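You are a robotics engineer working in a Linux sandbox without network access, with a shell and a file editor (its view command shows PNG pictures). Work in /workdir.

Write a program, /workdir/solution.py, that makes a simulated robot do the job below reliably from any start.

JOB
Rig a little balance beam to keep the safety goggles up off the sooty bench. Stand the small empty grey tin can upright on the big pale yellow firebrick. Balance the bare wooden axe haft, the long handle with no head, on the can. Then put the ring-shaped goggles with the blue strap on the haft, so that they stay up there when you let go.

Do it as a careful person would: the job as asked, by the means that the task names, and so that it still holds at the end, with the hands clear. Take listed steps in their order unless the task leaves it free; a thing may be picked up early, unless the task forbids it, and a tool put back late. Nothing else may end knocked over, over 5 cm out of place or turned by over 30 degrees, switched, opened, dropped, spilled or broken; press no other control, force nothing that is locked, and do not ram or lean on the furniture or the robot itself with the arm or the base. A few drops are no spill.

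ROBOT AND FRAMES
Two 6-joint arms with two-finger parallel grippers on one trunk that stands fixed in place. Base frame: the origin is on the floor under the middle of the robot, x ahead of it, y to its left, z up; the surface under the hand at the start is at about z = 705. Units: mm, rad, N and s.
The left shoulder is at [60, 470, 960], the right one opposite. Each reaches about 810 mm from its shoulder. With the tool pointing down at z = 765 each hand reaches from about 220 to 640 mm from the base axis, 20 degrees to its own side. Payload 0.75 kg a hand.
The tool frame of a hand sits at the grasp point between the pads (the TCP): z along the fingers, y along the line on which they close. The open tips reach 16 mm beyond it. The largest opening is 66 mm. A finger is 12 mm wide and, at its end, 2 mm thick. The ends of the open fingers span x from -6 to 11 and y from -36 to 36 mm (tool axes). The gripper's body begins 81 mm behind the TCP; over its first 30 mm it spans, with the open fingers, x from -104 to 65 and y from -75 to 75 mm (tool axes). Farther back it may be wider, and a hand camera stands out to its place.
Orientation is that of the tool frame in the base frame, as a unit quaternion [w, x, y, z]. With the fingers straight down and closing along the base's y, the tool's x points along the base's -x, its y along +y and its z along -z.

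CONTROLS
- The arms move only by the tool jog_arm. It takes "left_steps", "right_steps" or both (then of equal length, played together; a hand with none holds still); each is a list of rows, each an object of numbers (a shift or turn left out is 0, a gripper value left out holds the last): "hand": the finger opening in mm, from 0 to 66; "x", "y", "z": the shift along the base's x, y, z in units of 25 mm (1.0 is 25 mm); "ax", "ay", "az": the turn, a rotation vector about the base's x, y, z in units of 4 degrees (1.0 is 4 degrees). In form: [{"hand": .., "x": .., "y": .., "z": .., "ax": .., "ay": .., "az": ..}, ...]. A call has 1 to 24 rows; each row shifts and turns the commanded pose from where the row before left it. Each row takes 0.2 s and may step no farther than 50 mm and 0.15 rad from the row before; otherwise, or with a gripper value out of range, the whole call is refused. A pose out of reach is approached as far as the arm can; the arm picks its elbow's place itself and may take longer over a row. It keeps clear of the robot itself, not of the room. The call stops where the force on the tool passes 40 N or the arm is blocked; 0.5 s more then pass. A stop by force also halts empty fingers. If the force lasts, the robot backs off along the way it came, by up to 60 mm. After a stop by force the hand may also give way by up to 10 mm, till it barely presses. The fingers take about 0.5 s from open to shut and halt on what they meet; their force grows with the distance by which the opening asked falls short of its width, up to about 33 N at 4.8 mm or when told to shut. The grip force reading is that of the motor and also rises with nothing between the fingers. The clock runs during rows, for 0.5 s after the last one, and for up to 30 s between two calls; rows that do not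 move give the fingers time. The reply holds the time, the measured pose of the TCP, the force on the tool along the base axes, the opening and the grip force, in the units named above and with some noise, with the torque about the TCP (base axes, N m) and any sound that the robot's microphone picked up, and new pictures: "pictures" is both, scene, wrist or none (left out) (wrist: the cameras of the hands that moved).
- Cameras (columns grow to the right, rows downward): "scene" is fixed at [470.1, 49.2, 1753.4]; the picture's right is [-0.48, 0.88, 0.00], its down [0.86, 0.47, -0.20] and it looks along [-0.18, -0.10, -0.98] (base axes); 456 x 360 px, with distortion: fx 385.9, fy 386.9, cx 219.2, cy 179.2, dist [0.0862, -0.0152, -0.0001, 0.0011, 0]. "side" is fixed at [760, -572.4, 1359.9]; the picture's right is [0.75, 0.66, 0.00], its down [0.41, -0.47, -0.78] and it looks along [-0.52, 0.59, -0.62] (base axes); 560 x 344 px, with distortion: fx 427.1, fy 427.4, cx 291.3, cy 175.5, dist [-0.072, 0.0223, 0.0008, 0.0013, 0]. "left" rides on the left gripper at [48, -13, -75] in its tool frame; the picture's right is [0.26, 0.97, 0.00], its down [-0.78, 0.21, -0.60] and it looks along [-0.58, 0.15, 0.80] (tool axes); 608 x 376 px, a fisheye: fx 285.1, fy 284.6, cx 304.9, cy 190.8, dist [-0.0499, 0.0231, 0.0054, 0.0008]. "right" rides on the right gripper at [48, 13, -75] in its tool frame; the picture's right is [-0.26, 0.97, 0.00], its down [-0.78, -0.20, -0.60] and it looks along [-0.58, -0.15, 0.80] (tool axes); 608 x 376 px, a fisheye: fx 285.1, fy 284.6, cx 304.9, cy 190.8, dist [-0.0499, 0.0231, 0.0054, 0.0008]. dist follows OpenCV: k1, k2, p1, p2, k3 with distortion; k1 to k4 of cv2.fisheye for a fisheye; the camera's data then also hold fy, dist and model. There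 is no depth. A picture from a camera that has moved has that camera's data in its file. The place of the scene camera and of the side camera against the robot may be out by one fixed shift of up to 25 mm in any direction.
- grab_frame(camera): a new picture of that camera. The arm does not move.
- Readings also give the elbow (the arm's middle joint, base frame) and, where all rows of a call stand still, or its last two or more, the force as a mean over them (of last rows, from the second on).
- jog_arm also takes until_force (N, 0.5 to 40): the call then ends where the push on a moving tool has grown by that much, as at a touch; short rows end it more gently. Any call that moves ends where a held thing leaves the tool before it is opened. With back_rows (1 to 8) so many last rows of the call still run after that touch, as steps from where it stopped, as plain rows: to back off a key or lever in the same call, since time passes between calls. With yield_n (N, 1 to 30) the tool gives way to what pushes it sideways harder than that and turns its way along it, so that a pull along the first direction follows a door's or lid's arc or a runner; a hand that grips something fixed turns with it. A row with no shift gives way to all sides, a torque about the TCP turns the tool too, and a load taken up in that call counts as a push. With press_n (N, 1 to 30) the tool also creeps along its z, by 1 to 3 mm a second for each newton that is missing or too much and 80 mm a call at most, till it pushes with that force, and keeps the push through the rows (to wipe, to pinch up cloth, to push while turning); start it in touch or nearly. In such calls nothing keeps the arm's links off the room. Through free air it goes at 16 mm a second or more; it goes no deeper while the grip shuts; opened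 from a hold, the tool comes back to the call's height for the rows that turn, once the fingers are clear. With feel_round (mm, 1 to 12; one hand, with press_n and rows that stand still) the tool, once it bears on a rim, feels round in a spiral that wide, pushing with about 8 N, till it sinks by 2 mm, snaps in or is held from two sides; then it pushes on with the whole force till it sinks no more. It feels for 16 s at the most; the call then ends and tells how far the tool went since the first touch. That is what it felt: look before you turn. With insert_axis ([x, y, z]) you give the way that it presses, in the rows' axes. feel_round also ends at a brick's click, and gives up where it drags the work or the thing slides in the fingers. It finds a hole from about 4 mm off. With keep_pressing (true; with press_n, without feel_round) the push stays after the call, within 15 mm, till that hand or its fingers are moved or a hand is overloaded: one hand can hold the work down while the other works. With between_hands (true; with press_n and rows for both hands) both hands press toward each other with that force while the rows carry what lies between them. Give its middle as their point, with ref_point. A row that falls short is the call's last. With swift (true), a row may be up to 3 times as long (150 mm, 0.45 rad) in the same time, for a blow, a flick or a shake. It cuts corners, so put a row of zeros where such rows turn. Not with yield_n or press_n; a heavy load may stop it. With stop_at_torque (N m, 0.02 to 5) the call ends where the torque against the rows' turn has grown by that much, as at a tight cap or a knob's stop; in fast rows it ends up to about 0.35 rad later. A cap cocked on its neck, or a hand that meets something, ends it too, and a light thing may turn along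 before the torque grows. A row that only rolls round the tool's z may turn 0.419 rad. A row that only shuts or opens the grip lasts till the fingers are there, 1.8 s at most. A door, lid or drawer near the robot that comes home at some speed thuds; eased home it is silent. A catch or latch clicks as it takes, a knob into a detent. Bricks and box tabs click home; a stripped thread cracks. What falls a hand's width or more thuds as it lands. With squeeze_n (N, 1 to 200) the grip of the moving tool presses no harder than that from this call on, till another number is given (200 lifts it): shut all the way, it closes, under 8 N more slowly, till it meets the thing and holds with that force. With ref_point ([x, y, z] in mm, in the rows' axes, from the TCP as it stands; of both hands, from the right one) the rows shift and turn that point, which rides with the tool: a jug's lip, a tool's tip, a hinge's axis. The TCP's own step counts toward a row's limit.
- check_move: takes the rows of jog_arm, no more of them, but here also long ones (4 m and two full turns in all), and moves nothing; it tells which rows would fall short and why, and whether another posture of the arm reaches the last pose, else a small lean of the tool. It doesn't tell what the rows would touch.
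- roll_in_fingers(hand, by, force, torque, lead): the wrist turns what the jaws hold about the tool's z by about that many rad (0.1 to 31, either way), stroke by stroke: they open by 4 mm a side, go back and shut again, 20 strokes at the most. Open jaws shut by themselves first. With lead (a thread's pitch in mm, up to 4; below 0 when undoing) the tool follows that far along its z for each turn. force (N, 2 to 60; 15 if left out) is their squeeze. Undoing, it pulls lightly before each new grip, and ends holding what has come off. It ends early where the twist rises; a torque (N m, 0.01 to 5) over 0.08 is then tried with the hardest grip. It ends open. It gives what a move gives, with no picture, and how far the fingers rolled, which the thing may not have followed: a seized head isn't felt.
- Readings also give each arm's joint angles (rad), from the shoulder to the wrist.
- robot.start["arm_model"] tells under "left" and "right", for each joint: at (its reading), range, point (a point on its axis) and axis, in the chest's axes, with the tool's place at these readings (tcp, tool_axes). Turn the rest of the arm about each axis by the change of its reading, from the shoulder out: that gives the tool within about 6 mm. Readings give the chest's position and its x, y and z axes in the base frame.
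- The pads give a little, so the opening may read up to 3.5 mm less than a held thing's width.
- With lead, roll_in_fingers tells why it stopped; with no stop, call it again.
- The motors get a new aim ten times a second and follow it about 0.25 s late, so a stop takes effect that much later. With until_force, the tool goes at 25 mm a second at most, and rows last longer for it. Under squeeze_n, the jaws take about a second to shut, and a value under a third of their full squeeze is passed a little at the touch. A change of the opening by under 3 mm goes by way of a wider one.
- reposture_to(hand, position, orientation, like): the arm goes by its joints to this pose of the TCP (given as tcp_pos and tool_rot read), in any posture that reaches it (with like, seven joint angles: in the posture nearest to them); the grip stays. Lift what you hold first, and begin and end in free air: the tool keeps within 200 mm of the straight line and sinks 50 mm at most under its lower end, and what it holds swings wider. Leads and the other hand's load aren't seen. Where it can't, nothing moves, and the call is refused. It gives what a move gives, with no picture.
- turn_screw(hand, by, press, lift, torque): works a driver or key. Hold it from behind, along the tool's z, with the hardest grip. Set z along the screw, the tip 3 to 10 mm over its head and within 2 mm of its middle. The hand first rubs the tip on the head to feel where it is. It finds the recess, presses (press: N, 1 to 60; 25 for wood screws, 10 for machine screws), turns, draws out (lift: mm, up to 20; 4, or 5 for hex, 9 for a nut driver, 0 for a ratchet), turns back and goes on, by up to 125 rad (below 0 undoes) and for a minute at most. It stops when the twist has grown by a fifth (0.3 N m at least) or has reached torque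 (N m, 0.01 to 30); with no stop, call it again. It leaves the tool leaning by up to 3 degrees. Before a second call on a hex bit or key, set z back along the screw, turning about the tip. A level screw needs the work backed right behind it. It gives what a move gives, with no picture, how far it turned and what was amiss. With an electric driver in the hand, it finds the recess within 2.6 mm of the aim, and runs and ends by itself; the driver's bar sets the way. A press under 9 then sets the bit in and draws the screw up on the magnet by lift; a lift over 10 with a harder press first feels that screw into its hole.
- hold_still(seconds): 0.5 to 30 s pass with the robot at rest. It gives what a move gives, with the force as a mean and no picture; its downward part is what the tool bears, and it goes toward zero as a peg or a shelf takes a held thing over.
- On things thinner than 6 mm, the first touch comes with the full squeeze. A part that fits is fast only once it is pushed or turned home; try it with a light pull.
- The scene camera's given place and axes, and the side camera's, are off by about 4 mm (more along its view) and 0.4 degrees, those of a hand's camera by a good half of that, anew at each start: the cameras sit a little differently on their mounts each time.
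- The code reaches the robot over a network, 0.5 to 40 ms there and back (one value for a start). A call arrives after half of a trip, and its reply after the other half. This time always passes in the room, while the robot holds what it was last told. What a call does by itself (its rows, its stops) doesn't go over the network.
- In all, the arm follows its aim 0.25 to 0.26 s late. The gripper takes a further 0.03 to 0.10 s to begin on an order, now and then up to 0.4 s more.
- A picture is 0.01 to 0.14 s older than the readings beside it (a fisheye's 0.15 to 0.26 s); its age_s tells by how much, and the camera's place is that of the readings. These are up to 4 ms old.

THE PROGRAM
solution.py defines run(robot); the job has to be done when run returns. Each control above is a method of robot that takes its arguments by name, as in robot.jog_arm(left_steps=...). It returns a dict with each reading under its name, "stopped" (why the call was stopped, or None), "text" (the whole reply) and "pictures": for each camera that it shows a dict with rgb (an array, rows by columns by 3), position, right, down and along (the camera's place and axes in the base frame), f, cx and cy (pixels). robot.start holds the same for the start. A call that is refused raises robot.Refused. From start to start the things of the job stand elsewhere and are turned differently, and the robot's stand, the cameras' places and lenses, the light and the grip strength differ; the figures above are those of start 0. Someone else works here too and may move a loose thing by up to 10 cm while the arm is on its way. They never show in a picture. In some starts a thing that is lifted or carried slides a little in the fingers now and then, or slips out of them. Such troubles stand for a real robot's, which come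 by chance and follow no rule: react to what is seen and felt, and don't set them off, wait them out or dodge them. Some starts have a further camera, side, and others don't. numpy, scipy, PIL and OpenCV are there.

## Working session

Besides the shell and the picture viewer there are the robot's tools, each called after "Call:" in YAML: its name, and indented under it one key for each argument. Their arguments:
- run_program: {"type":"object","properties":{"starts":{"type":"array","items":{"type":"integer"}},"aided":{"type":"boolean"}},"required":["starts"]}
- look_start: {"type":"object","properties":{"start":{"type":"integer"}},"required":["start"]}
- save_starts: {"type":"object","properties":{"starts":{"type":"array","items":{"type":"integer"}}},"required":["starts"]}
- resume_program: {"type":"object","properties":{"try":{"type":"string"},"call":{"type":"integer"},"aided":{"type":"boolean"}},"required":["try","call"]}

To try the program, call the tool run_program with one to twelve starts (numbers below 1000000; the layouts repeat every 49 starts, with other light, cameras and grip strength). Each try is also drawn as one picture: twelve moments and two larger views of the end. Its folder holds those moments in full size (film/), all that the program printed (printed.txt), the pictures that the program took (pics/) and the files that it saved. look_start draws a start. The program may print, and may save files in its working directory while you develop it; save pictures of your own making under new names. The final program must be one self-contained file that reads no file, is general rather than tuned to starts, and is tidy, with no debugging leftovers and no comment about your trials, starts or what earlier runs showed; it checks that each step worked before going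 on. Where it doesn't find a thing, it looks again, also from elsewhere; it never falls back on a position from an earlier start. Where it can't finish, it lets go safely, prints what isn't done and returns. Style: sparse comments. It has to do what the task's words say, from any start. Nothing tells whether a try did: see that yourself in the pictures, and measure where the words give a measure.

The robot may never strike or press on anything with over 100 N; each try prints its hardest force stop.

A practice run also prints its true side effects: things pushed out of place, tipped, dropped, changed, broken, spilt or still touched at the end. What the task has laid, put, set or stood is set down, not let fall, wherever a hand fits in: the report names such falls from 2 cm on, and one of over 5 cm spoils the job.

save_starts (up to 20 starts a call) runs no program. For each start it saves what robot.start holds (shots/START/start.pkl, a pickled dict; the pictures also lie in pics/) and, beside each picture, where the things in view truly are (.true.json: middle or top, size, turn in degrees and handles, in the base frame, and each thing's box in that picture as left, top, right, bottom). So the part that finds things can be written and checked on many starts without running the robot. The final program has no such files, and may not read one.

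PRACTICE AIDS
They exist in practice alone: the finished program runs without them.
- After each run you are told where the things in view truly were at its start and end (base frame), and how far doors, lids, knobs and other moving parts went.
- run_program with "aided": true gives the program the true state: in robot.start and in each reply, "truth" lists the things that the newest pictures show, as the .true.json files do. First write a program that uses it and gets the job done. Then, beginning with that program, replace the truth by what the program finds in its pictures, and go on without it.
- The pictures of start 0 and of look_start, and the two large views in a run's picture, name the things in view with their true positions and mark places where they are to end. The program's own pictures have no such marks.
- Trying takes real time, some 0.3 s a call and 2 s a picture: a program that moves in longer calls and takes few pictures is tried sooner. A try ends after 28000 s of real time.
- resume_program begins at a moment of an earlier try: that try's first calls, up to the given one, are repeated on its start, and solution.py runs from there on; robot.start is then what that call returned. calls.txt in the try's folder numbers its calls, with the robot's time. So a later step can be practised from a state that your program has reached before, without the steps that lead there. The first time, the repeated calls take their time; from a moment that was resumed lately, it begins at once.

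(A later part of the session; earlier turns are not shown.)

```bash
cd /workdir; cat src/d_world.py src/e_rig.py
```

```text
# ---------------------------------------------------------------- what is known

def spread(shift, turn):
    return np.r_[np.broadcast_to(shift, 3), np.broadcast_to(turn, 3) * DEG]


def apart(name, a, b):
    """How far a thing's points lie apart in two poses, on average."""
    return np.linalg.norm(a(SOLIDS[name].points) - b(SOLIDS[name].points), axis=1).mean()


class World:
    """A Kalman filter over the errors of arms and cameras and the poses of the things."""
    SLACK = spread(1.5, 0.15)

    def __init__(self, arms):
        self.arms, self.base, self.holder = arms, {}, {}
        names = [(side, part) for side in SIDES for part in ('joints', 'slack', 'mount')] + ['scene', 'side', 'bloom'] + THINGS
        self.at = {name: slice(6 * i, 6 * i + 6) for i, name in enumerate(names)}
        self.x, self.P = np.zeros(6 * len(names)), np.eye(6 * len(names))
        for side, arm in arms.items():
            self.forget((side, 'slack'), self.SLACK)
            self.forget((side, 'mount'), spread(2.2, 0.25))
            # The joint errors turn the hand by degrees but shift its tip by millimetres only.
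            J, i = arm.chain(arm.q)[2][:3] / 5, self.at[side, 'joints']
            self.P[i, i] = np.linalg.inv(np.diag((np.array([1.2, 1.5, 2, 3, 3, 3]) * DEG) ** -2.0) + J.T @ J)
        for camera in ('scene', 'side'):
            self.forget(camera, spread(14, 0.45))
        self.postures = {side: arm.read for side, arm in arms.items()}
        self.random = np.random.default_rng(0)

    def forget(self, key, deviation):
        i = self.at[key]
        self.x[i] = self.P[i] = self.P[:, i] = 0
        self.loosen(key, deviation)

    def loosen(self, key, deviation):
        i, ways = self.at[key], np.diag(deviation)
        if key == 'haft':
            # Its roll hardly shows in a picture, and neither the bench nor the pads let it roll.
            axis = self.base[key].R[:, 0]
            ways[3:] -= 0.93 * np.outer(axis, axis) @ ways[3:]
        self.P[i, i] += ways @ ways.T

    def state(self):
        return self.x.copy(), self.P.copy(), dict(self.base), dict(self.holder)

    def restore(self, state):
        self.x, self.P, self.base, self.holder = (part.copy() for part in state)

    def put(self, name, pose, deviation, holder=None):
        """Start a thing's estimate anew; a held thing is kept in the frame of its hand."""
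        self.holder[name] = holder
        self.base[name] = self.hand(holder).inv() @ pose if holder else pose
        self.forget(name, deviation)

    def lose(self, name):
        self.base.pop(name, None)
        self.holder[name] = None

    def arms_moved(self):
        for side, arm in self.arms.items():
            twist, i = self.postures[side].twist_to(arm.read), self.at[side, 'slack']
            keep = np.exp(-np.linalg.norm(twist * np.repeat([1, 200], 3)) / 200)
            self.x[i] *= keep
            self.P[i] *= keep
            self.P[:, i] *= keep
            self.loosen((side, 'slack'), self.SLACK * np.sqrt(1 - keep ** 2))
            self.postures[side] = arm.read

    def hand(self, side, effect=False):
        """The hand's true pose and, if asked, how the state moves it."""
        arm = self.arms[side]
        tool, _, J = arm.chain(arm.q + self.x[self.at[side, 'joints']])
        tool = tool.nudged(self.x[self.at[side, 'slack']])
        if not effect:
            return tool
        A = np.zeros((6, len(self.x)))
        A[:, self.at[side, 'joints']], A[:, self.at[side, 'slack']] = lever(tool.p) @ J, lever(tool.p)
        return tool, A

    def joints_for(self, side, pose, guess):
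        """The joint readings at which the hand is truly at this pose."""
        errors = self.x[self.at[side, 'joints']]
        return self.arms[side].solve(pose.nudged(-self.x[self.at[side, 'slack']]), guess + errors)[0] - errors

    def carried(self, key, local, side):
        parent, A = self.hand(side, True) if side else (Pose(), np.zeros((6, len(self.x))))
        pose = parent @ local.nudged(self.x[self.at[key]])
        A[:, self.at[key]] = lever(pose.p) @ np.kron(np.eye(2), parent.R)
        return pose, A

    def thing(self, name):
        return self.carried(name, self.base[name], self.holder[name])

    def pose(self, name):
        return self.thing(name)[0]

    def camera(self, picture):
        if picture.name in SIDES:
            return self.carried((picture.name, 'mount'), self.arms[picture.name].read.inv() @ picture.given, picture.name)
        return self.carried(picture.name, picture.given, None)

    def arm_depth(self, picture):
        """Distance per pixel to the arms."""
        image, to_camera = np.full(picture.blind.shape, np.inf, np.float32), self.camera(picture)[0].inv()
        for side, arm in self.arms.items():
            if side == picture.name:
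                continue
            hand, pivots = self.hand(side), arm.chain(arm.q)[1]
            links = np.linspace(pivots[[1, 2, 4]], [*pivots[[2, 4]], hand([0, 0, -125])], 8).reshape(-1, 1, 3)
            pieces = list(links + 42 * np.array(list(itertools.product((-1, 0, 1), repeat=3))) / 1.2)
            pieces += [hand(BODY_POINTS * [1.15, 1, 1]), *hand(finger_points(arm.width)).reshape(6, -1, 3)]
            for piece in sorted(map(to_camera, pieces), key=lambda P: -np.linalg.norm(P.mean(0))):
                if piece[:, 2].min() > 10:
                    cv2.fillConvexPoly(image, cv2.convexHull(picture.project(piece).astype(np.int32)),
                                       float(np.linalg.norm(piece.mean(0))))
        return image

    def fronts(self, picture, names):
        """For each thing, the distance per pixel to whatever may hide it."""
        to_camera, arms = self.camera(picture)[0].inv(), self.arm_depth(picture)
        depths = {name: SOLIDS[name].depth(picture, to_camera @ self.pose(name)) for name in self.base}
        return {name: cv2.erode(np.min([arms - 30] + [d for other, d in depths.items() if other != name], 0),
                                np.ones((5, 5), np.uint8)) for name in names}

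    def trace(self, picture, names, fronts):
        """The visible outline points, and how each moves in the picture with the state."""
        camera, camera_effect = self.camera(picture)
        to_camera, parts = camera.inv(), []
        for k, name in enumerate(names):
            pose, effect = self.thing(name)
            X, normals, colours = TRACED[name].outline(picture, to_camera @ pose)
            seen = np.full(len(X), True)
            if name == 'brick' and picture.name in SIDES:
                # From low down, a lit side can be taken for the top.
                eye = pose.inv()(camera.p)[:2] * np.sign(X[:, :2])
                seen = np.all(np.minimum(eye, np.abs(X[:, :2])) < BRICK[:2] / 2 - 0.1, 1)
            X = pose(X)
            uv = picture.project(to_camera(X))
            seen &= (pick(picture.blind, uv) == 0) & (np.linalg.norm(X - camera.p, axis=1) < pick(fronts[name], uv) + 4)
            X, uv = X[seen], uv[seen]
            G = np.stack([picture.project(to_camera(X + 0.01 * e)) - uv for e in np.eye(3)], -1) / 0.01
            D = np.concatenate([G, np.cross(X[:, None], G)], -1) @ (effect - camera_effect)
            D[np.arange(len(X)), :, self.at['bloom'].start + colours[seen]] = normals[seen]
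            uv = uv + normals[seen] * self.x[self.at['bloom']][colours[seen], None]
            # Near the camera, errors of the shapes count for more than those of the picture.
            blur = np.hypot(1, 0.45 * picture.focal[0] / np.linalg.norm(X - camera.p, axis=1))
            parts.append((uv, normals[seen], colours[seen], D, blur, np.full(len(X), k)))
        return [np.concatenate(part) for part in zip(*parts)]

    def rough_match(self, picture, uv, normals, colours, D):
        """A random search along the ways in which the outlines are least certain."""
        some = np.linspace(0, len(uv) - 1, min(len(uv), 200)).astype(int)
        uv, normals, colours, D = uv[some], normals[some], colours[some], D[some]
        _, sizes, ways = np.linalg.svd(D.reshape(2 * len(uv), -1), full_matrices=False)
        ways = ways[sizes > 1.5 * np.sqrt(len(uv))][:6]
        if not len(ways):
            return np.zeros(D.shape[-1])
        D, index = D @ ways.T, np.arange(len(uv))
        tries = 1.2 * self.random.normal(size=(1500, len(ways)))
        tries[0] = 0
        for gap, jitter in ((5, 0.3), (4, 0.15), (3, 0.08), (2.5, 0.04), (2.5, 0)):
            moved = uv + np.einsum('nij,tj->tni', D, tries)
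            inner = np.where(colours == BLUE, 1.0, gap)[:, None] * normals
            score = (pick(picture.chance, moved - inner) - pick(picture.chance, moved + gap * normals))[:, index, colours]
            score = np.sum(score * (1 - pick(picture.blind, moved + gap * normals)), 1) - 0.01 * len(uv) * np.sum(tries ** 2, 1)
            best = tries[np.argsort(-score)[:15]]
            tries = np.vstack([best, np.repeat(best, 25, 0) + jitter * self.random.normal(size=(375, len(ways)))])
        return best[0] @ ways

    def fit(self, picture, names):
        """Update on the outlines of these things. Gives each one's points in view and the share borne out."""
        self.forget('bloom', np.full(6, 0.4))
        result = {name: (0, 0.0) for name in names}
        if not names or picture.bench_colour is None:
            return result
        prior, root = self.x.copy(), np.linalg.cholesky(self.P + 1e-12 * np.eye(len(self.x)))
        fronts = self.fronts(picture, names)
        uv, normals, colours, D, _, _ = self.trace(picture, names, fronts)
        if len(uv) < 12:
            return result
        z = self.rough_match(picture, uv, normals, colours, D @ root)
        for reach in (9, 6, 4, 3, 3):
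            self.x = prior + root @ z
            if reach in (9, 4):
                fronts = self.fronts(picture, names)
            uv, normals, colours, D, blur, owner = self.trace(picture, names, fronts)
            if len(uv) < 12:
                self.x = prior
                return result
            off, sure = picture.edges(uv, normals, colours, reach * blur)
            J = np.einsum('ni,nij->nj', normals, D) @ root
            aim = off + J @ z
            for _ in range(4):
                weight = sure / (1 + ((aim - J @ z) / (reach * blur / 4)) ** 2) / (1.5 * blur) ** 2
                H = np.eye(len(z)) + J.T @ (weight[:, None] * J)
                z = np.linalg.solve(H, J.T @ (weight * aim))
        self.x, self.P = prior + root @ z, root @ np.linalg.solve(H, root.T)
        good = (np.abs(aim - J @ z) < 1.5 * blur) * np.minimum(1, 2 * sure)
        return {name: (int(np.sum(owner == k)), float(good[owner == k].mean()) if np.any(owner == k) else 0.0)
                for k, name in enumerate(names)}

    def refit(self, picture, name, names, before, result):
        """Try whether the picture is better explained if a thing has been moved or has slid in the fingers."""
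        after, prior, holder = self.state(), before, self.holder[name]
        for sag in (0, 16) if holder else (0,):
            self.restore(before)
            pose, (count, share) = self.pose(name), result[name]
            self.loosen(name, spread(8, 9) if holder else spread([40, 40, 0.5], [0.3, 0.3, 12]))
            if sag:
                self.x[self.at[name]][:3] -= sag * self.hand(holder).R[2]
            jolted, again = self.state(), self.fit(picture, names)
            better = again[name][1] > max(share, 0.6) and np.prod(again[name]) > count * share + max(12, 0.1 * count)
            if better and apart(name, pose, self.pose(name)) > 6:
                after, prior, result = self.state(), jolted, again
        self.restore(after)
        return prior, result

    def decides(self, picture, name):
        """Whether this camera sees a thing well enough to overrule what is known of it."""
        if self.holder[name] or picture.name not in SIDES:
            return self.holder[name] in (None, picture.name)
        return name != 'brick' and np.linalg.norm(self.pose(name).p - picture.given.p) < 300

    def observe(self, picture):
        """Update on all known things. Gives those that are seen and those that are missing from their place."""
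        names, missing, before = [name for name in THINGS if name in self.base], [], self.state()
        result = self.fit(picture, names)
        for name in sorted(names, key=lambda name: result[name][1]):
            if self.decides(picture, name) and result[name][0] >= 30 and result[name][1] < (0.86 if name == 'haft' else 0.65):
                before, result = self.refit(picture, name, names, before, result)
        while True:
            weak = [name for name in names if result[name][0] and result[name][1] < 0.35]
            if not weak:
                return [name for name in names if result[name][0] >= 25], missing
            worst = min(weak, key=lambda name: result[name][1])
            names.remove(worst)
            if result[worst][0] >= 40:
                missing.append(worst)
            self.restore(before)
            result = self.fit(picture, names)

    def search(self, pictures, name, rests, doubt):
        """Look for a thing all over the bench; what one picture suggests, the others must bear out."""
        pictures = [picture for picture in pictures if picture.bench_colour is not None]
        before, found = self.state(), []
        for picture, rest in itertools.product(pictures, rests):
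            if len(rests) == 1 and any(score > 8 for score, _ in found):
                break
            for pose in picture.candidates(self.camera(picture)[0], name, rest):
                if all(score < 5 or apart(name, pose, other) > 20 for score, other in found):
                    self.put(name, pose, doubt)
                    count, share = self.fit(picture, [name])[name]
                    if count >= 40 and share > 0.5:
                        views = [(count, share)] + [self.fit(other, [name])[name] for other in pictures if other is not picture]
                        score = sum(np.sqrt(count) * (share - 0.55) for count, share in views)
                        found.append((score - 4 * sigmoid((pose.p[0] - TOOL_ROW) / 10), self.pose(name)))
                    self.restore(before)
        score, pose = max(found, key=lambda option: option[0], default=(0, None))
        if score > 0.5:
            self.put(name, pose, doubt * np.repeat([0.6, 0.4], 3))
        return score > 0.5


# ---------------------------------------------------------------- moving and looking

# Rounded boxes round each obstacle: middle y, half length, half width, corner radius, height.
BOUNDS = {'brick': [(0, 115, 57, 0, 64)], 'can': [(0, 0, 0, 45, 120)], 'haft': [(0, 230, 17, 0, 23)],
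          'goggles': [(0, 30, 25, 53, 50), (-50, 36, 0, 31, 76)],
          'bench': [(0, 900, 1200, 0, 100)], 'trunk': [(0, 200, 600, 0, 230)], 'deck': [(0, 185, 600, 0, 85)],
          'tools': [(0, 300, 900, 0, 40)], 'anvil': [(0, 200, 900, 0, 230)], 'vice': [(0, 150, 140, 0, 130)]}
FAST, CARRY, SLOW = 36, 20, 6


def gaps(points, obstacles):
    least = np.full(len(obstacles), np.inf)
    for i, (name, pose) in enumerate(obstacles.items()):
        P = pose.inv()(points)
        for middle, length, width, radius, height in BOUNDS[name]:
            out = np.hypot(*np.maximum(np.abs(P[:, :2] - [0, middle]) - [length, width], 0).T) - radius
            up = np.abs(P[:, 2] - height / 2) - height / 2
            out = np.where(out == 0, -np.inf, out)
            least[i] = min(least[i], np.min(np.where((out > 0) & (up > 0), np.hypot(out, up), np.maximum(out, up))))
    return least


def clearance(points, obstacles):
    return gaps(points, obstacles).min(initial=np.inf)


def stand_off(hand, distance):
    """The hand drawn back from its grip: steeply at first, then along the fingers."""
    steep = UP - hand.R[:, 2]
    return hand.shifted(min(distance, 40) * steep / np.linalg.norm(steep) - max(distance - 40, 0) * hand.R[:, 2])


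class Rig:
    """Moves the hands in true coordinates and keeps the world up to date."""

    def __init__(self, robot):
        self.robot = robot
        self.arms = {side: Arm(side, robot.start) for side in SIDES}
        self.world = World(self.arms)
        self.fixed_cameras = [name for name in robot.start['pictures'] if name not in SIDES]
        self.bench_colours, self.grip_width = {}, 0
        for name, data in robot.start['pictures'].items():
            self.develop(name, data)

    def develop(self, camera, data):
        picture = Picture(camera, data, self.arms.get(camera), self.bench_colours.get(camera))
        self.bench_colours[camera] = picture.bench_colour
        return picture

    def picture(self, camera):
        return self.develop(camera, self.robot.grab_frame(camera=camera)['pictures'][camera])

    def load(self, side):
        return next((name for name, holder in self.world.holder.items() if holder == side), None)

    def obstacles(self):
        things = {name: self.world.pose(name) for name in self.world.base if not self.world.holder[name]}
        beyond = max(0, things['brick'].p[0] - 525) if 'brick' in things else 0
        return dict(things, bench=level([0, 0, BENCH - 100]), trunk=level([15, 0, BENCH]), deck=level([0, 0, 790]),
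                    vice=level([250, 760, BENCH]), tools=level([905 + beyond, 0, BENCH]), anvil=level([890 + beyond, 0, BENCH]))

    def jog(self, side, rows, **options):
        """Gives whether all the rows ran."""
        for i in range(0, len(rows), 24):
            reply = self.robot.jog_arm(**{side + '_steps': rows[i:i + 24]}, **options)
            for arm in self.arms.values():
                arm.take(reply)
            self.world.arms_moved()
            if reply['stopped']:
                self.arms[side].lead = np.zeros(6)
            load = self.load(side)
            if load and self.arms[side].width < 0.3 * self.grip_width:
                self.world.lose(load)
                raise Trouble(f'{load} slipped out of the fingers')
            if reply['stopped']:
                return False
        return True

    def fingers(self, side, width, steps=1):
        for _ in range(3):
            widths = np.linspace(self.arms[side].width, width, steps + 1)[1:].clip(0, 66)
            if self.jog(side, [{'hand': float(w)} for w in widths] + [{}] * 3):
                return

    def follow(self, side, poses):
        """Gives whether the hand went all the way."""
        arm, rows = self.arms[side], []
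        q = start = arm.q
        aim = arm.chain(q + arm.lead)[0]
        for pose in poses:
            goal = self.world.joints_for(side, pose, q)
            lead, arm.lead = arm.lead, np.clip(arm.lead + 12 * (goal - q), -arm.play, arm.play)
            q, last, aim = goal, aim, arm.chain(goal + arm.lead)[0]
            twist = last.twist_to(aim)
            parts = int(max(np.linalg.norm(twist[:3]) / 48, np.linalg.norm(twist[3:]) / 0.145, np.abs(arm.lead - lead).max() / 0.03)) + 1
            row = twist / parts / np.repeat([25, 4 * DEG], 3)
            rows += [dict(zip(('x', 'y', 'z', 'ax', 'ay', 'az'), row.tolist()))] * parts
        done = self.jog(side, rows + [{}])
        if done and not arm.borne and len(poses) == 1 and np.abs(q - start).max() < 0.08:
            arm.learn_play(q - start, arm.q - start)
        return done

    def line(self, side, a, b, step):
        """Poses from a to b, eased at both ends, turning the way that the wrist can."""
        headings = []
        for pose in a, b:
            out = bearing(self.arms[side].posture(pose)[0])
            headings.append(out + wrap(heading_of(pose) - out))
        turn = headings[1] - headings[0] if np.sum(a.R * b.R) < 2.7 else 0
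        rest = rotvec(rot(-turn * UP) @ b.R @ a.R.T)
        count = int(1.3 * max(np.linalg.norm(b.p - a.p), 280 * np.hypot(turn, np.linalg.norm(rest))) / step) + 1
        pace = np.minimum(np.minimum(np.arange(count), np.arange(count)[::-1]) + 1, 3)
        return [Pose(a.p + t * (b.p - a.p), rot(t * turn * UP) @ rot(t * rest) @ a.R) for t in np.cumsum(pace) / pace.sum()]

    def move(self, side, goal, step=SLOW, within=None):
        """A straight move. Near full stretch the joints' friction alone can stop it."""
        if within and self.arms[side].room(goal) < 5:
            raise Trouble(f'out of reach for the {side} hand')
        for tries in range(1, 4):
            if self.follow(side, self.line(side, self.world.hand(side), goal, step / tries)):
                return within and self.settle(side, goal, within)
        raise Trouble(f'{side} arm held up')

    def settle(self, side, goal, within):
        """Correct what is left of the way; a hand that rests on something rises a little rather than drag."""
        for tries in range(5):
            if self.arms[side].borne:
                goal = goal.shifted(2.5 * UP)
            twist = self.world.hand(side).twist_to(goal)
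            miss = max(np.linalg.norm(twist[:3]), 70 * np.linalg.norm(twist[3:]))
            if miss < within:
                return
            if tries > 1 and miss > 12:
                raise Trouble(f'{side} arm held up')
            self.follow(side, self.line(side, self.world.hand(side), goal, CARRY))

    def route(self, side, a, b):
        """The corners of the shortest clear way from a to b, and its margin."""
        arm, obstacles, load = self.arms[side], self.obstacles(), self.load(side)
        carried = (a.inv() @ self.world.pose(load))(SOLIDS[load].points) if load else np.empty((0, 3))

        def free(pose):
            return gaps(np.vstack([arm.points(pose, arm.width), pose(carried)]), obstacles)

        ends = [(pose, free(pose), arm.room(pose)) for pose in (a, b)]

        @functools.lru_cache(None)
        def margin(start, stop):
            least = 0
            for pose in self.line(side, start, stop, 20):
                wanted = np.min([gap + 0.2 * np.linalg.norm((pose.p - end.p)[:2]) for end, gap, _ in ends], 0)
                easy, have = min(40, *(0.6 * room for *_, room in ends)), free(pose) + 3
                least = min(least, np.min(have - wanted.clip(None, 28)), 16 * (arm.room(pose) - easy) / max(easy, 10))
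                if load:
                    # A load may slide down in the fingers, so give it more room where there is some.
                    least = min(least, np.min(have - wanted.clip(None, 55)) / 8)
                if least < -30:
                    break
            return round(least)

        def exits(end):
            inward = flat(bearing(arm.shoulder - end.p))
            return [end] + [end.shifted(d * way) for d in (45, 90, 170) for way in (inward, flat(arm.sign * np.pi / 2))]

        @functools.lru_cache(None)
        def over(pose, z):
            return Pose([*pose.p[:2], z], pose.R) if z > pose.p[2] + 1 else pose

        top, ways = max(a.p[2], b.p[2]), [[a, b]]
        for z, near, far in itertools.product(np.arange(top, max(top, 1070) + 1, 25), exits(a), exits(b)):
            ways.append(list(dict.fromkeys([a, near, over(near, z), over(far, z), far, b])))

        def length(way):
            off_bench = max(0, 320 - min(pose(carried.mean(0))[0] for pose in way)) if load else 0
            return sum(np.linalg.norm(p.p - q.p) + 30 for p, q in zip(way, way[1:])) + 3 * off_bench

        best = (-np.inf, None)
        for way in sorted(ways, key=length):
            least = 0
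            for leg in zip(way, way[1:]):
                if least > best[0]:
                    least = min(least, margin(*leg))
            if least > best[0]:
                best = least, way
            if least == 0:
                break
        return best

    def travel(self, side, goal, go_on=None):
        """Gives whether the hand got there. With go_on, it halts at each corner to ask that."""
        for tries in range(1, 4):
            margin, way = self.route(side, self.world.hand(side), goal)
            if margin < -18:
                raise Trouble(f'no clear way for the {side} hand')
            step = (CARRY if self.load(side) else FAST) / tries
            legs = [self.line(side, *leg, step) for leg in zip(way, way[1:])]
            for i, poses in enumerate(legs if go_on else [sum(legs, [])]):
                if i and not go_on():
                    return False
                if not self.follow(side, poses):
                    break
            else:
                return True
        raise Trouble(f'{side} arm held up')

    def park(self, side):
        goal = hand_pose([300, 480 * SIDES[side], 1080], 0, 0)
        if np.linalg.norm(self.world.hand(side).p - goal.p) > 40:
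            self.travel(side, goal)
```

```bash
cd /workdir; cat src/f_plan.py
```

```text
# ---------------------------------------------------------------- planning

SUPPORT = dict(zip(THINGS[1:], THINGS))
HEIGHTS = {'brick': BRICK[2], 'can': CAN_HEIGHT - 1, 'haft': HAFT_HEIGHT}
SPINS = {'can': np.arange(0, 360, 15) * DEG, 'haft': (0, np.pi), 'goggles': (0,)}
# The goggles sit with the nose notch astride the haft, over the can's rim, which catches them should they roll.
# They are lowered strap up, so that the strap does not push the haft aside.
NOTCH = np.array([0, -59, 22])
SEAT = Pose([-2, -37, 5.5], rot([10 * DEG, 0, 0])) @ Pose(-NOTCH)
HOPELESS = 40
# How things may come to rest, in degrees about their x axis; the goggles also on their lenses or upside down.
TILTS = {'brick': (0,), 'can': (0, 90), 'haft': (0,), 'goggles': (0, 90, 206)}
# Where things may be laid down on the way: x, y and yaw in degrees.
PLACES = {'can': ((350, 480), (-300, -180, 180, 300), (0,)), 'haft': ((330, 380), (-120, 0, 120), (90,)),
          'goggles': ((400, 500), (-330, 250, 350, 450), range(0, 360, 30))}

Grip = collections.namedtuple('Grip', 'pose width opening cost')
Pick = collections.namedtuple('Pick', 'cost side grip spin')
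Plan = collections.namedtuple('Plan', 'cost name choice pick')


def make_grips():
    """Hand poses in each thing's frame: on the can's wall, the haft's middle, the goggles' brow or strap.

    The backward leans serve to right a thing that has fallen over.
    """
    grips = collections.defaultdict(list)
    for degrees in (*range(0, 56, 5), -35, -45, -55):
        lean = degrees * DEG
        cos, sin, cost = np.cos(lean), np.sin(lean), (lean / 0.6) ** 2 + 2 * (lean < 0)
        for side in (-1, 1):
            wall = [3 + 7 * sin, side * (CAN_RADIUS - 2), CAN_HEIGHT - min(13, 25 * cos - 16 * abs(sin) + 1)]
            grips['can'].append(Grip(hand_pose(wall, 0, lean), 3, 42, cost))
            strap = hand_pose([side * 80, 12, 36], np.copysign(np.pi / 2, -lean - 0.01), lean)
            grips['goggles'].append(Grip(strap, 3, 40, cost + 5))
            for opening, extra in ((66, 0), (56, 1)) * (degrees >= 0):
                grips['goggles'].append(Grip(hand_pose([0, -59, 60], (side + 1) * np.pi / 2, lean), 42, opening, cost + extra))
        if 0 <= degrees <= 45:
            for (opening, extra), back in itertools.product(((56, 0), (42, 1)), (0, 15)):
                middle = [-back, 0, 3.5 + 16 * cos + 8 * sin]
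                grips['haft'].append(Grip(hand_pose(middle, 0, lean), 29, opening, 1.44 * cost + extra + back / 20))
    for degrees, side, roll in itertools.product((65, 152, 160, 180, 206, 232), (-1, 1), (-1, 1)):
        strap = hand_pose([side * 80, 12, 36 if degrees < 90 else 31], -roll * np.pi / 2, roll * degrees * DEG)
        grips['goggles'].append(Grip(strap, 3, 40, 5))
    return grips


GRIPS = make_grips()


def spun(pose, angle):
    return pose @ level([0, 0, 0], angle)


def lowest(name, pose):
    return pose(SOLIDS[name].points)[:, 2].min()


def resting(name, tilt):
    pose = Pose(R=rot([tilt * DEG, 0, 0]))
    return pose.shifted((BENCH - lowest(name, pose)) * UP)


@functools.lru_cache(None)
def places(name, tilt=0):
    return [level([x, y, 0], yaw * DEG) @ resting(name, tilt) for x, y, yaw in itertools.product(*PLACES[name])]


def shortage(have, want):
    return 7 * max(0.0, 1 - have / want) ** 2 if have > 0 else HOPELESS - have


def cheapest(plans):
    return min(plans, key=lambda plan: plan.cost, default=Plan(np.inf, None, None, None))


def without(poses, *names):
    return {name: pose for name, pose in poses.items() if name not in names}


def is_free(name, place, poses):
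    return clearance(place(SOLIDS[name].points), without(poses, name, 'bench')) > 18


def goal_on(name, poses, choice):
    """Where a thing is to go: on the bench, along the brick, turned on the can, or facing one end of the haft."""
    if isinstance(choice, Pose):
        return choice
    support = poses[SUPPORT[name]]
    if name == 'can':
        return level(support([choice, 0, BRICK[2]]))
    if name == 'haft':
        return level(support([0, 0, CAN_HEIGHT - 1]), choice)
    x, y, _ = support([support.inv()(poses['can'].p)[0], 0, HAFT_HEIGHT / 2])
    return level([x, y, poses['can'].p[2] + HEIGHTS['can'] + HAFT_HEIGHT], support.yaw() + choice) @ SEAT


class Planner:
    """Chooses arms, grips and places so that the steps that are left lie within easy reach."""

    def __init__(self, arms, failed=()):
        self.arms, self.failed = arms, failed

    def strain(self, side, hand, lift):
        arm = self.arms[side]
        room = min(arm.room(hand), arm.room(hand.shifted(lift * UP)) + 5, arm.room(stand_off(hand, 100)) + 30)
        return shortage(room - 5, 70) + 50 * max(0, hand.R[2, 2] + 0.45)

    @functools.lru_cache(None)
    def picks(self, name, pose):
        """The ways to take hold of a thing, crowding aside. With no pose, it is taken to lie handy."""
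        found = []
        for side, grip, spin in itertools.product(self.arms, GRIPS[name], SPINS[name]):
            strain = self.strain(side, spun(pose, spin) @ grip.pose, 60) if pose else HOPELESS * (side == 'right' and name == 'goggles')
            if pose:
                axes = (spun(pose, spin) @ grip.pose).R
                strain += 3 * abs(axes[2, 1]) + 3 * sum(side == tried and np.sum(axes * hand.R) > 2.7 for tried, hand in self.failed[1:])
            if strain < HOPELESS:
                found.append(Pick(strain + grip.cost, side, grip, spin))
        return sorted(found, key=lambda pick: pick.cost)

    def crowding(self, name, pick, poses):
        if name not in poses:
            return 0
        arm, hand = self.arms[pick.side], spun(poses[name], pick.spin) @ pick.grip.pose
        points = np.vstack([arm.points(stand_off(hand, back), pick.grip.opening) for back in (0, 40, 100)])
        if clearance(points, {fixture: poses[fixture] for fixture in ('bench', 'vice', 'deck')}) < 0:
            return HOPELESS
        others = {other: poses[other] for other in THINGS if other in poses and other != name}
        stack = {other: pose for other, pose in others.items() if pose.p[2] > max(BENCH + 40, poses[name].p[2] - 20)}
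        above = np.vstack([points[::3] + lift * UP for lift in (60, 120, 180)])
        return (shortage(clearance(points, others) + 8, 26) + shortage(clearance(points, stack) - 8, 35)
                + 3 * (clearance(above, stack) < 15))

    @functools.lru_cache(None)
    def put(self, name, side, held, goal):
        """The cost and the spin of the best way to bring a held thing to its goal."""
        return min((self.strain(side, spun(goal, spin) @ held, 30), spin) for spin in SPINS[name])

    def step(self, name, poses, goal):
        """The cost and the pick of the best way to bring a thing to a goal."""
        best, aside = (HOPELESS, None), lowest(name, goal) < BENCH + 1
        for pick in self.picks(name, poses.get(name)):
            if pick.cost >= best[0]:
                break
            if name == 'goggles' and not aside and pick.grip.width < 10:
                continue
            strain, spin = self.put(name, pick.side, pick.grip.pose, goal)
            cost = pick.cost + strain
            if cost < best[0] and aside:
                cost += self.crowding(name, pick._replace(spin=spin), {**poses, name: goal})
            if cost < best[0]:
                best = min(best, (cost + self.crowding(name, pick, poses), pick), key=lambda option: option[0])
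        return best

    def choices(self, name, poses):
        """The choices for goal_on, with their own costs."""
        if name == 'can':
            return [(offset, 1.5 * (offset / 56) ** 2) for offset in np.linspace(-56, 56, 5)]
        if name == 'haft':
            room = poses['anvil'].p[0] - BOUNDS['anvil'][0][1] - 20 - poses['can'].p[0]
            return [(yaw, 0) for yaw in np.arange(45, 136, 7.5) * DEG if HAFT_HALF * abs(np.cos(yaw)) < max(room, 40)]
        return [(-np.pi / 2, 0), (np.pi / 2, 0)]

    def direct(self, name, poses, choices=None):
        """The plan for this step with the least cost of it and all later ones."""
        plans, later = [], THINGS[THINGS.index(name) + 1:]
        for choice, cost in choices or self.choices(name, poses):
            goal = goal_on(name, poses, choice)
            effort, pick = self.step(name, poses, goal)
            if pick and cost + effort < cheapest(plans).cost:
                if later:
                    after = without(poses, 'goggles') if name == 'can' else poses
                    cost += min(self.direct(later[0], {**after, name: goal}).cost, HOPELESS)
                plans.append(Plan(cost + effort, name, choice, pick))
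        return cheapest(plans)

    def lay_down(self, name, poses, goals):
        """The ways to lay a thing down at those of the goals that are free, the cheapest first."""
        steps = [(self.step(name, poses, goal), goal) for goal in goals if is_free(name, goal, poses)]
        return sorted((Plan(effort, name, goal, pick) for (effort, pick), goal in steps if pick), key=lambda plan: plan.cost)

    def turn_over(self, poses, tilts, spot=None):
        """The best way to lay fallen goggles down at each of these tilts in turn, all on one spot."""
        if not tilts:
            return Plan(min(self.direct('goggles', poses).cost, 6), None, None, None)
        goals, plans = [goal for goal in places('goggles', tilts[0]) if not spot or np.allclose(goal.p[:2], spot.p[:2])], []
        for plan in self.lay_down('goggles', poses, goals):
            if plan.cost + 6 * len(tilts) - 3 < cheapest(plans).cost:
                rest = self.turn_over({**poses, 'goggles': plan.choice}, tilts[1:], plan.choice)
                plans.append(plan._replace(cost=plan.cost + rest.cost))
        return cheapest(plans)

    def best(self, name, poses):
        """The direct step, or else a detour that clears the brick or lays a thing where it is easier to take."""
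        for thing in THINGS[:THINGS.index(name):-1]:
            x, y, z = poses['brick'].inv()(poses[thing](SOLIDS[thing].points)).T
            if np.any((abs(x) < BRICK[0] / 2) & (abs(y) < BRICK[1] / 2) & (z > BRICK[2] - 10)):
                return cheapest(self.lay_down(thing, poses, places(thing)))
        if name == 'goggles' and poses[name].tilt() > 55 * DEG:
            tilts = TILTS[name][::-1][int(poses[name].tilt() < 125 * DEG):]
            at_once = self.turn_over(poses, tilts[1:])
            return at_once if at_once.cost < 9 * len(tilts) else cheapest([at_once, self.turn_over(poses, tilts)])
        plans = [self.direct(name, poses)]
        for thing in ('goggles', 'haft') if name == 'haft' else [name]:
            if cheapest(plans).cost < (12 if thing == 'can' else 6):
                break
            unhindered = self.direct(name, without(poses, thing))
            choices = [(unhindered.choice, 0)] if thing != name else None
            for place in (place for place in places(thing) if is_free(thing, place, poses)):
                if unhindered.cost + 2.5 >= cheapest(plans).cost:
                    break
                effort, pick = self.step(thing, poses, place)
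                if pick:
                    cost = 2 + effort - pick.grip.cost / 2 + self.direct(name, {**poses, thing: place}, choices).cost
                    plans.append(Plan(cost, thing, place, pick))
        return cheapest(plans)
```

```bash
cd /workdir; cat src/g_job.py
```

```text
# ---------------------------------------------------------------- the job

class Job(Rig):

    def __init__(self, robot):
        super().__init__(robot)
        self.handled, self.placed = set(), {'brick'}
        self.origin = self.way_back = self.opening = self.under = None
        self.failed = []

    def look(self, *cameras):
        """Update from these cameras. Gives the things seen and the things missing from their place."""
        world, seen, missing = self.world, set(), set()
        for name in world.base:
            world.loosen(name, spread(0.8, 0.8) if world.holder[name] else spread([0.3, 0.3, 0.05], [0.02, 0.02, 0.15]))
        for camera in cameras:
            here, gone = world.observe(self.picture(camera))
            seen.update(here)
            missing.update(gone)
        return seen, missing - seen

    def search(self, name):
        """A thing that has been handled may have fallen: it may lie on its side or on something else."""
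        pictures = [self.picture(camera) for camera in (*self.fixed_cameras, *SIDES)]
        if name not in self.handled:
            return self.world.search(pictures, name, [level(BENCH * UP)], spread([25, 25, 0.5], [0.4, 0.4, 10]))
        rests = [resting(name, tilt).shifted(lift * UP) for tilt in TILTS[name] for lift in (0, 55)]
        under = SUPPORT[name]
        if under != 'brick' and self.in_place(under):
            rests.append(level((self.world.pose(under).p[2] + HEIGHTS[under]) * UP))
        return self.world.search(pictures, name, rests, spread(22, 10))

    def find(self, name):
        """Search with the arms parked, then with the hand cameras from over the bench."""
        if self.search(name):
            return
        for side, sign in SIDES.items():
            for y in (480, 260, 60):
                self.travel(side, hand_pose([330, sign * y, 1030], 0, -10 * DEG))
                if self.search(name):
                    return self.park(side)
            self.park(side)
        raise NotFound(f'{name} not found')

    def find_mouth(self, pictures):
        """A can on its side has the same outline either way round, but only its closed end is evenly lit."""
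        world, views = self.world, []
        ends = world.pose('can'), world.pose('can') @ Pose(CAN_HEIGHT * UP, rot([np.pi, 0, 0]))
        for picture, (i, end) in itertools.product(pictures, enumerate(ends)):
            disc = end(stack(circle(12), [(radius, CAN_HEIGHT) for radius in (10, 20, 30)]))
            camera = world.camera(picture)[0]
            uv, eye = picture.project(camera.inv()(disc)), camera.p - end(CAN_HEIGHT * UP)
            far = np.linalg.norm(eye)
            if not pick(picture.blind, uv).any() and pick(world.fronts(picture, ['can'])['can'], uv).min() > far:
                uneven = sample(picture.tones, uv)[..., 0].std() > 0.05
                views.append((picture.focal[0] * (eye @ end.R[:, 2]) / far ** 2, i if uneven else 1 - i))
        if max(views + [(0.04, 0)])[1]:
            world.put('can', ends[1], spread(4, 3))

    def survey(self):
        for side in SIDES:
            self.park(side)
        cameras = [*self.fixed_cameras, *SIDES]
        for name in self.look(*cameras)[1] if self.world.base else ():
            self.world.lose(name)
        unknown = [name for name in THINGS if name not in self.world.base]
        for name in unknown:
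            self.find(name)
        if unknown:
            self.look(*cameras)
        if self.world.pose('can').tilt() > 45 * DEG:
            self.find_mouth([self.picture(camera) for camera in cameras])

    def in_place(self, name):
        """Whether a thing, and all under it, has been set down where it belongs and still rests there."""
        if name not in self.world.base or name not in self.placed:
            return False
        if name == 'brick' or not self.in_place(SUPPORT[name]):
            return name == 'brick'
        pose = self.world.pose(name)
        x, y, z = np.abs(self.world.pose(SUPPORT[name]).inv()(pose.p) - HEIGHTS[SUPPORT[name]] * UP)
        if name == 'can':
            return x < 80 and y < 22 and z < 10 and pose.tilt() < 10 * DEG
        if name == 'haft':
            return np.hypot(x, y) < 25 and z < 10
        return x < 70 and y < 25 and z < 30 and pose.tilt() < 30 * DEG

    def pick_up(self, name, pick):
        world, side, grip = self.world, pick.side, pick.grip
        planned = self.obstacles()

        def aim(back):
            return stand_off(spun(world.pose(name), pick.spin) @ grip.pose, back)

        self.fingers(side, grip.opening)
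        self.travel(side, aim(100))
        for back, cameras in (45, self.fixed_cameras), (0, ()), (0, ()):
            if name not in self.look(side, *cameras)[0]:
                world.lose(name)
                raise Trouble(f'{name} not at the expected place')
            for other in world.base:
                if np.linalg.norm(world.pose(other).p - planned[other].p) > 25:
                    raise Trouble(f'{other} moved')
            self.move(side, aim(back), 10, within=1.5)
        self.origin, self.opening = world.pose(name), grip.opening
        self.grasp(name, side, grip.width, 25)
        if name not in self.look(side, *self.fixed_cameras)[0]:
            raise Trouble(f'{name} not seen in the hand')

    def grasp(self, name, side, width, lift):
        world = self.world
        self.handled.add(name)
        self.placed.discard(name)
        self.fingers(side, 0)
        self.grip_width = self.arms[side].width
        if not 0.4 * width < self.grip_width < width + 10:
            self.fingers(side, self.opening)
            world.lose(name)
            raise Trouble(f'{name} missed by the fingers')
        world.put(name, world.pose(name), spread(2, 3), side)
        self.way_back = self.origin @ self.held(side)
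        self.look(side)
        self.move(side, world.hand(side).shifted(lift * UP), 8)
        world.loosen(name, spread(2, 3))

    def check_load(self, name, *cameras):
        """Look at the held thing and at what it is to go on."""
        (seen, missing), under = self.look(*cameras), self.under
        if name not in seen:
            raise Trouble(f'{name} not seen in the hand')
        if under in missing and len(cameras) > 1:
            self.world.lose(under)
            self.search(under)
        if under and not self.in_place(under):
            raise Trouble(f'{under} out of place')

    def watch(self, busy):
        """Bring the idle hand's camera to look along the haft. Gives the hands that then look on."""
        side, = set(SIDES) - {busy}
        arm, haft, hand = self.arms[side], self.world.pose('haft'), self.world.hand(busy)
        inward = haft.yaw() + np.pi * (arm.sign * haft.R[1, 0] > 0)
        taken = cKDTree(np.vstack([self.arms[busy].points(stand_off(hand.shifted(-35 * UP), back), 66) for back in (0, 50, 100)]))
        for back, turn, lean in itertools.product((180, 215), (0, 0.3, -0.3, 0.6, -0.6), (45 * DEG, 55 * DEG, 35 * DEG)):
            pose = hand_pose(haft.p - back * flat(inward + turn) + 88 * UP, inward + turn, lean)
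            if arm.room(pose) > 30 and taken.query(arm.points(pose, 66))[0].min() > 30:
                if self.route(side, self.world.hand(side), pose)[0] > -8:
                    self.fingers(side, 66)
                    self.travel(side, pose)
                    return [side, busy]
        return [busy, *self.fixed_cameras]

    def held(self, side):
        """The hand's pose in the frame of what it holds."""
        return self.world.pose(self.load(side)).inv() @ self.world.hand(side)

    def carry(self, name, side, choice):
        """Bring the load over its place. Gives a function for that place as it is then known."""
        def goal():
            return spun(goal_on(name, self.obstacles(), choice), spin)

        def steady():
            before = self.held(side).inv()
            self.world.loosen(name, spread(2, 2))
            return name in self.look(side)[0] and apart(name, before, self.held(side).inv()) < 8

        for _ in range(6):
            spin = Planner(self.arms).put(name, side, self.held(side), goal_on(name, self.obstacles(), choice))[1]
            above = goal().shifted(35 * UP) @ self.held(side)
            if self.arms[side].room(above) < 10:
                raise Trouble(f'place for the {name} out of reach')
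            arrived = self.travel(side, above, steady)
            self.world.loosen(name, spread(2, 2))
            self.check_load(name, side, *self.fixed_cameras)
            if arrived and np.linalg.norm((goal().shifted(35 * UP) @ self.held(side)).p - above.p) < 25:
                return goal
        raise Trouble(f'{name} not steady in the fingers')

    def lower(self, name, side, goal, cameras):
        """Bring the load down to its place. Gives the load's pose in the frame of that place."""
        for height in 13, 7, 0:
            self.move(side, goal().shifted(height * UP) @ self.held(side), SLOW if height else 3, within=height and 1.5)
            if not height and self.under == 'haft':
                self.world.loosen('haft', spread([1, 1, 0], [0, 0, 1]))
            self.check_load(name, *cameras)
        return goal().inv() @ self.world.pose(name)

    def set_down(self, name, side, goal):
        for _ in range(5):
            if np.linalg.norm(self.lower(name, side, goal, [side]).p) < 8:
                break
        self.world.put(name, goal(), spread([4, 4, 0.3], 3 if name == 'goggles' else [0.15, 0.15, 3]))
        self.let_go(side)
        self.look(side)

    def seat_goggles(self, side, goal):
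        """Set the goggles on the haft; if they roll to one side, take them up again and aim to the other."""
        world, cameras, trim = self.world, self.watch(side), np.zeros(3)
        self.check_load('goggles', *cameras, *self.fixed_cameras)
        for tries_left in range(5, -1, -1):
            miss = self.lower('goggles', side, lambda: goal() @ Pose(trim), cameras)(NOTCH) - NOTCH
            if tries_left > 2 and abs(miss[0]) > 1.6:
                continue
            grip = self.held(side)
            roll = self.ease_grip(side, cameras)
            if abs(roll) < 6 * DEG or not tries_left:
                break
            trim[0] += 1.3 * np.sign(roll)
            hand = world.pose('goggles') @ grip
            if self.arms[side].room(hand) < 25 or hand.R[2, 2] > -0.55:
                hand = Pose(hand.p, world.hand(side).R)
            self.move(side, hand, 4, within=2.5)
            self.grasp('goggles', side, self.grip_width, 14)
            self.check_load('goggles', *cameras)
        self.let_go(side)
        self.look(*cameras)

    def ease_grip(self, side, cameras):
        """Let the goggles sink onto the haft within the open fingers. Gives how far they roll."""
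        world = self.world
        world.put('goggles', world.pose('goggles'), spread(2, 5))
        self.jog(side, [{'hand': 0}] + [{}] * 5, squeeze_n=3)
        self.jog(side, [{'hand': min(self.arms[side].width + 3.2, 56)}] + [{}] * 3)
        self.jog(side, [{'hand': 56}, {}, {}], squeeze_n=200)
        for _ in range(2):
            world.loosen('goggles', spread(1, 3))
            seen = self.look(*cameras)[0]
        if 'goggles' not in seen or world.pose('goggles').tilt() > 30 * DEG:
            world.lose('goggles')
            raise Trouble('goggles off the haft')
        return world.pose('goggles').R[2, 0]

    def let_go(self, side):
        self.fingers(side, self.opening, 5)
        self.move(side, stand_off(self.world.hand(side), 40), 8)
        self.move(side, self.world.hand(side).shifted(40 * UP), 15)

    def put_back(self, name, side):
        """Return the load to where it lay; if it has turned too far in the fingers, the hand goes back as it came."""
        held = self.held(side)
        hand = self.origin @ held
        if self.arms[side].room(hand) < 15 or hand(hand_points(self.opening))[:, 2].min() < BENCH:
            hand = self.way_back.shifted((lowest(name, self.origin) - lowest(name, self.way_back @ held.inv())) * UP)
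        self.travel(side, hand.shifted(25 * UP))
        self.move(side, hand.shifted(5 * UP), within=2)
        self.follow(side, [hand])
        self.world.put(name, self.world.pose(name), spread(3, 3))
        self.let_go(side)

    def recover(self):
        """Put back what is held and draw the hands out of the work."""
        for side in SIDES:
            name, hand = self.load(side), self.world.hand(side)
            if name:
                self.put_back(name, side)
            elif hand.p[2] < 860:
                self.move(side, stand_off(hand, 40), 10)
                self.move(side, self.world.hand(side).shifted((860 - hand.p[2]) * UP), 20)

    def abandon(self, side):
        """Lower what the hand still holds onto whatever lies below, and let go."""
        name = self.load(side)
        if name:
            with contextlib.suppress(Trouble, self.robot.Refused):
                points, obstacles = self.world.pose(name)(SOLIDS[name].points), self.obstacles()
                drop = next((d for d in range(0, 400, 3) if clearance(points - d * UP, obstacles) < 2), 0)
                self.move(side, self.world.hand(side).shifted(-drop * UP), 10)
                self.world.lose(name)
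                self.let_go(side)

    def do_step(self, name):
        _, thing, choice, pick = Planner(self.arms, self.failed).best(name, self.obstacles())
        if not pick:
            raise Trouble(f'no way to take the {name}')
        self.failed.append((pick.side, spun(self.world.pose(thing), pick.spin) @ pick.grip.pose))
        self.under = None if isinstance(choice, Pose) else SUPPORT[thing]
        self.pick_up(thing, pick)
        goal = self.carry(thing, pick.side, choice)
        if self.under == 'haft':
            self.seat_goggles(pick.side, goal)
        else:
            self.set_down(thing, pick.side, goal)
        if self.under:
            self.placed.add(thing)
        self.failed.clear()

    def start_afresh(self):
        """Drop the calibration and find the loose things anew, in case a wrong match has misled the estimates."""
        built = {name: self.world.pose(name) for name in THINGS if self.in_place(name)}
        self.world = World(self.arms)
        for name, pose in built.items():
            self.world.put(name, pose, spread([12, 12, 1], [0.5, 0.5, 3]))

    def left_to_do(self):
        return [name for name in SUPPORT if not self.in_place(name)]


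def run(robot):
    job, troubles = Job(robot), 0
    for _ in range(30):
        try:
            job.recover()
            if troubles % 3 == 2:
                job.start_afresh()
            job.survey()
            if not job.left_to_do() or troubles > 7:
                break
            job.do_step(job.left_to_do()[0])
            troubles = 0
        except (Trouble, robot.Refused) as trouble:
            print('Trouble:', trouble)
            troubles += 5 if isinstance(trouble, NotFound) else 1
            if troubles > 9:
                break
    for side in SIDES:
        job.abandon(side)
    for name in job.left_to_do():
        print(f'Not done: {name} on the {SUPPORT[name]}.')
```

Call:
resume_program:
  try: "025_start38"
  call: 131
  aided: true

```text
start 38: the program ran to its end; ended at 488 s after 83 calls; force stops 0; side effects: goggles on the floor; picture: runs/037_start38/film.png
truly, at the start (base frame, mm): tin water can middle [561.0, -316.0, 765.0], turned -13.0 degrees; yellow firebrick middle [513.0, 15.0, 737.0], turned 93.0 degrees; hickory axe haft middle [421.0, -230.0, 716.0], turned -90.0 degrees; safety goggles middle [506.0, 279.0, 742.0], turned 126.0 degrees
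truly, at the end (base frame, mm): tin water can middle [516.0, -13.0, 829.0], turned -69.0 degrees; yellow firebrick middle [513.0, 15.0, 737.0], turned 93.0 degrees; hickory axe haft middle [516.0, -15.0, 899.0], turned -130.0 degrees; safety goggles middle [34.0, 1037.0, 78.0], turned 117.0 degrees; vice jaw middle [252.0, 740.0, 775.0], slid to 0.0 (shut 0.0, open 80.0); beeswax tin middle [430.0, -620.0, 716.0], turned -90.0 degrees; vice screw bar middle [177.0, 740.0, 751.0], turned to 0.0 degrees (shut 0.0, open 200.0)
truly, parts that move: vice jaw slides from 0 (shut) to 80 (open) mm: 0 at the start, 0 to 0 on the way, 0 at the end; vice screw bar turns from 0 (shut) to 200 (open) degrees: 0 at the start, 0 to 0 on the way, 0 at the end; forge door turns from 0 (shut) to 100 (open) degrees: 0 at the start, 0 to 0 on the way, 0 at the end; calliper leg turns from 0 (shut) to 60 (open) degrees: 0 at the start, 0 to 0 on the way, 0 at the end
Trouble: goggles not found
Trouble: goggles not found
Not done: goggles on the haft.
```

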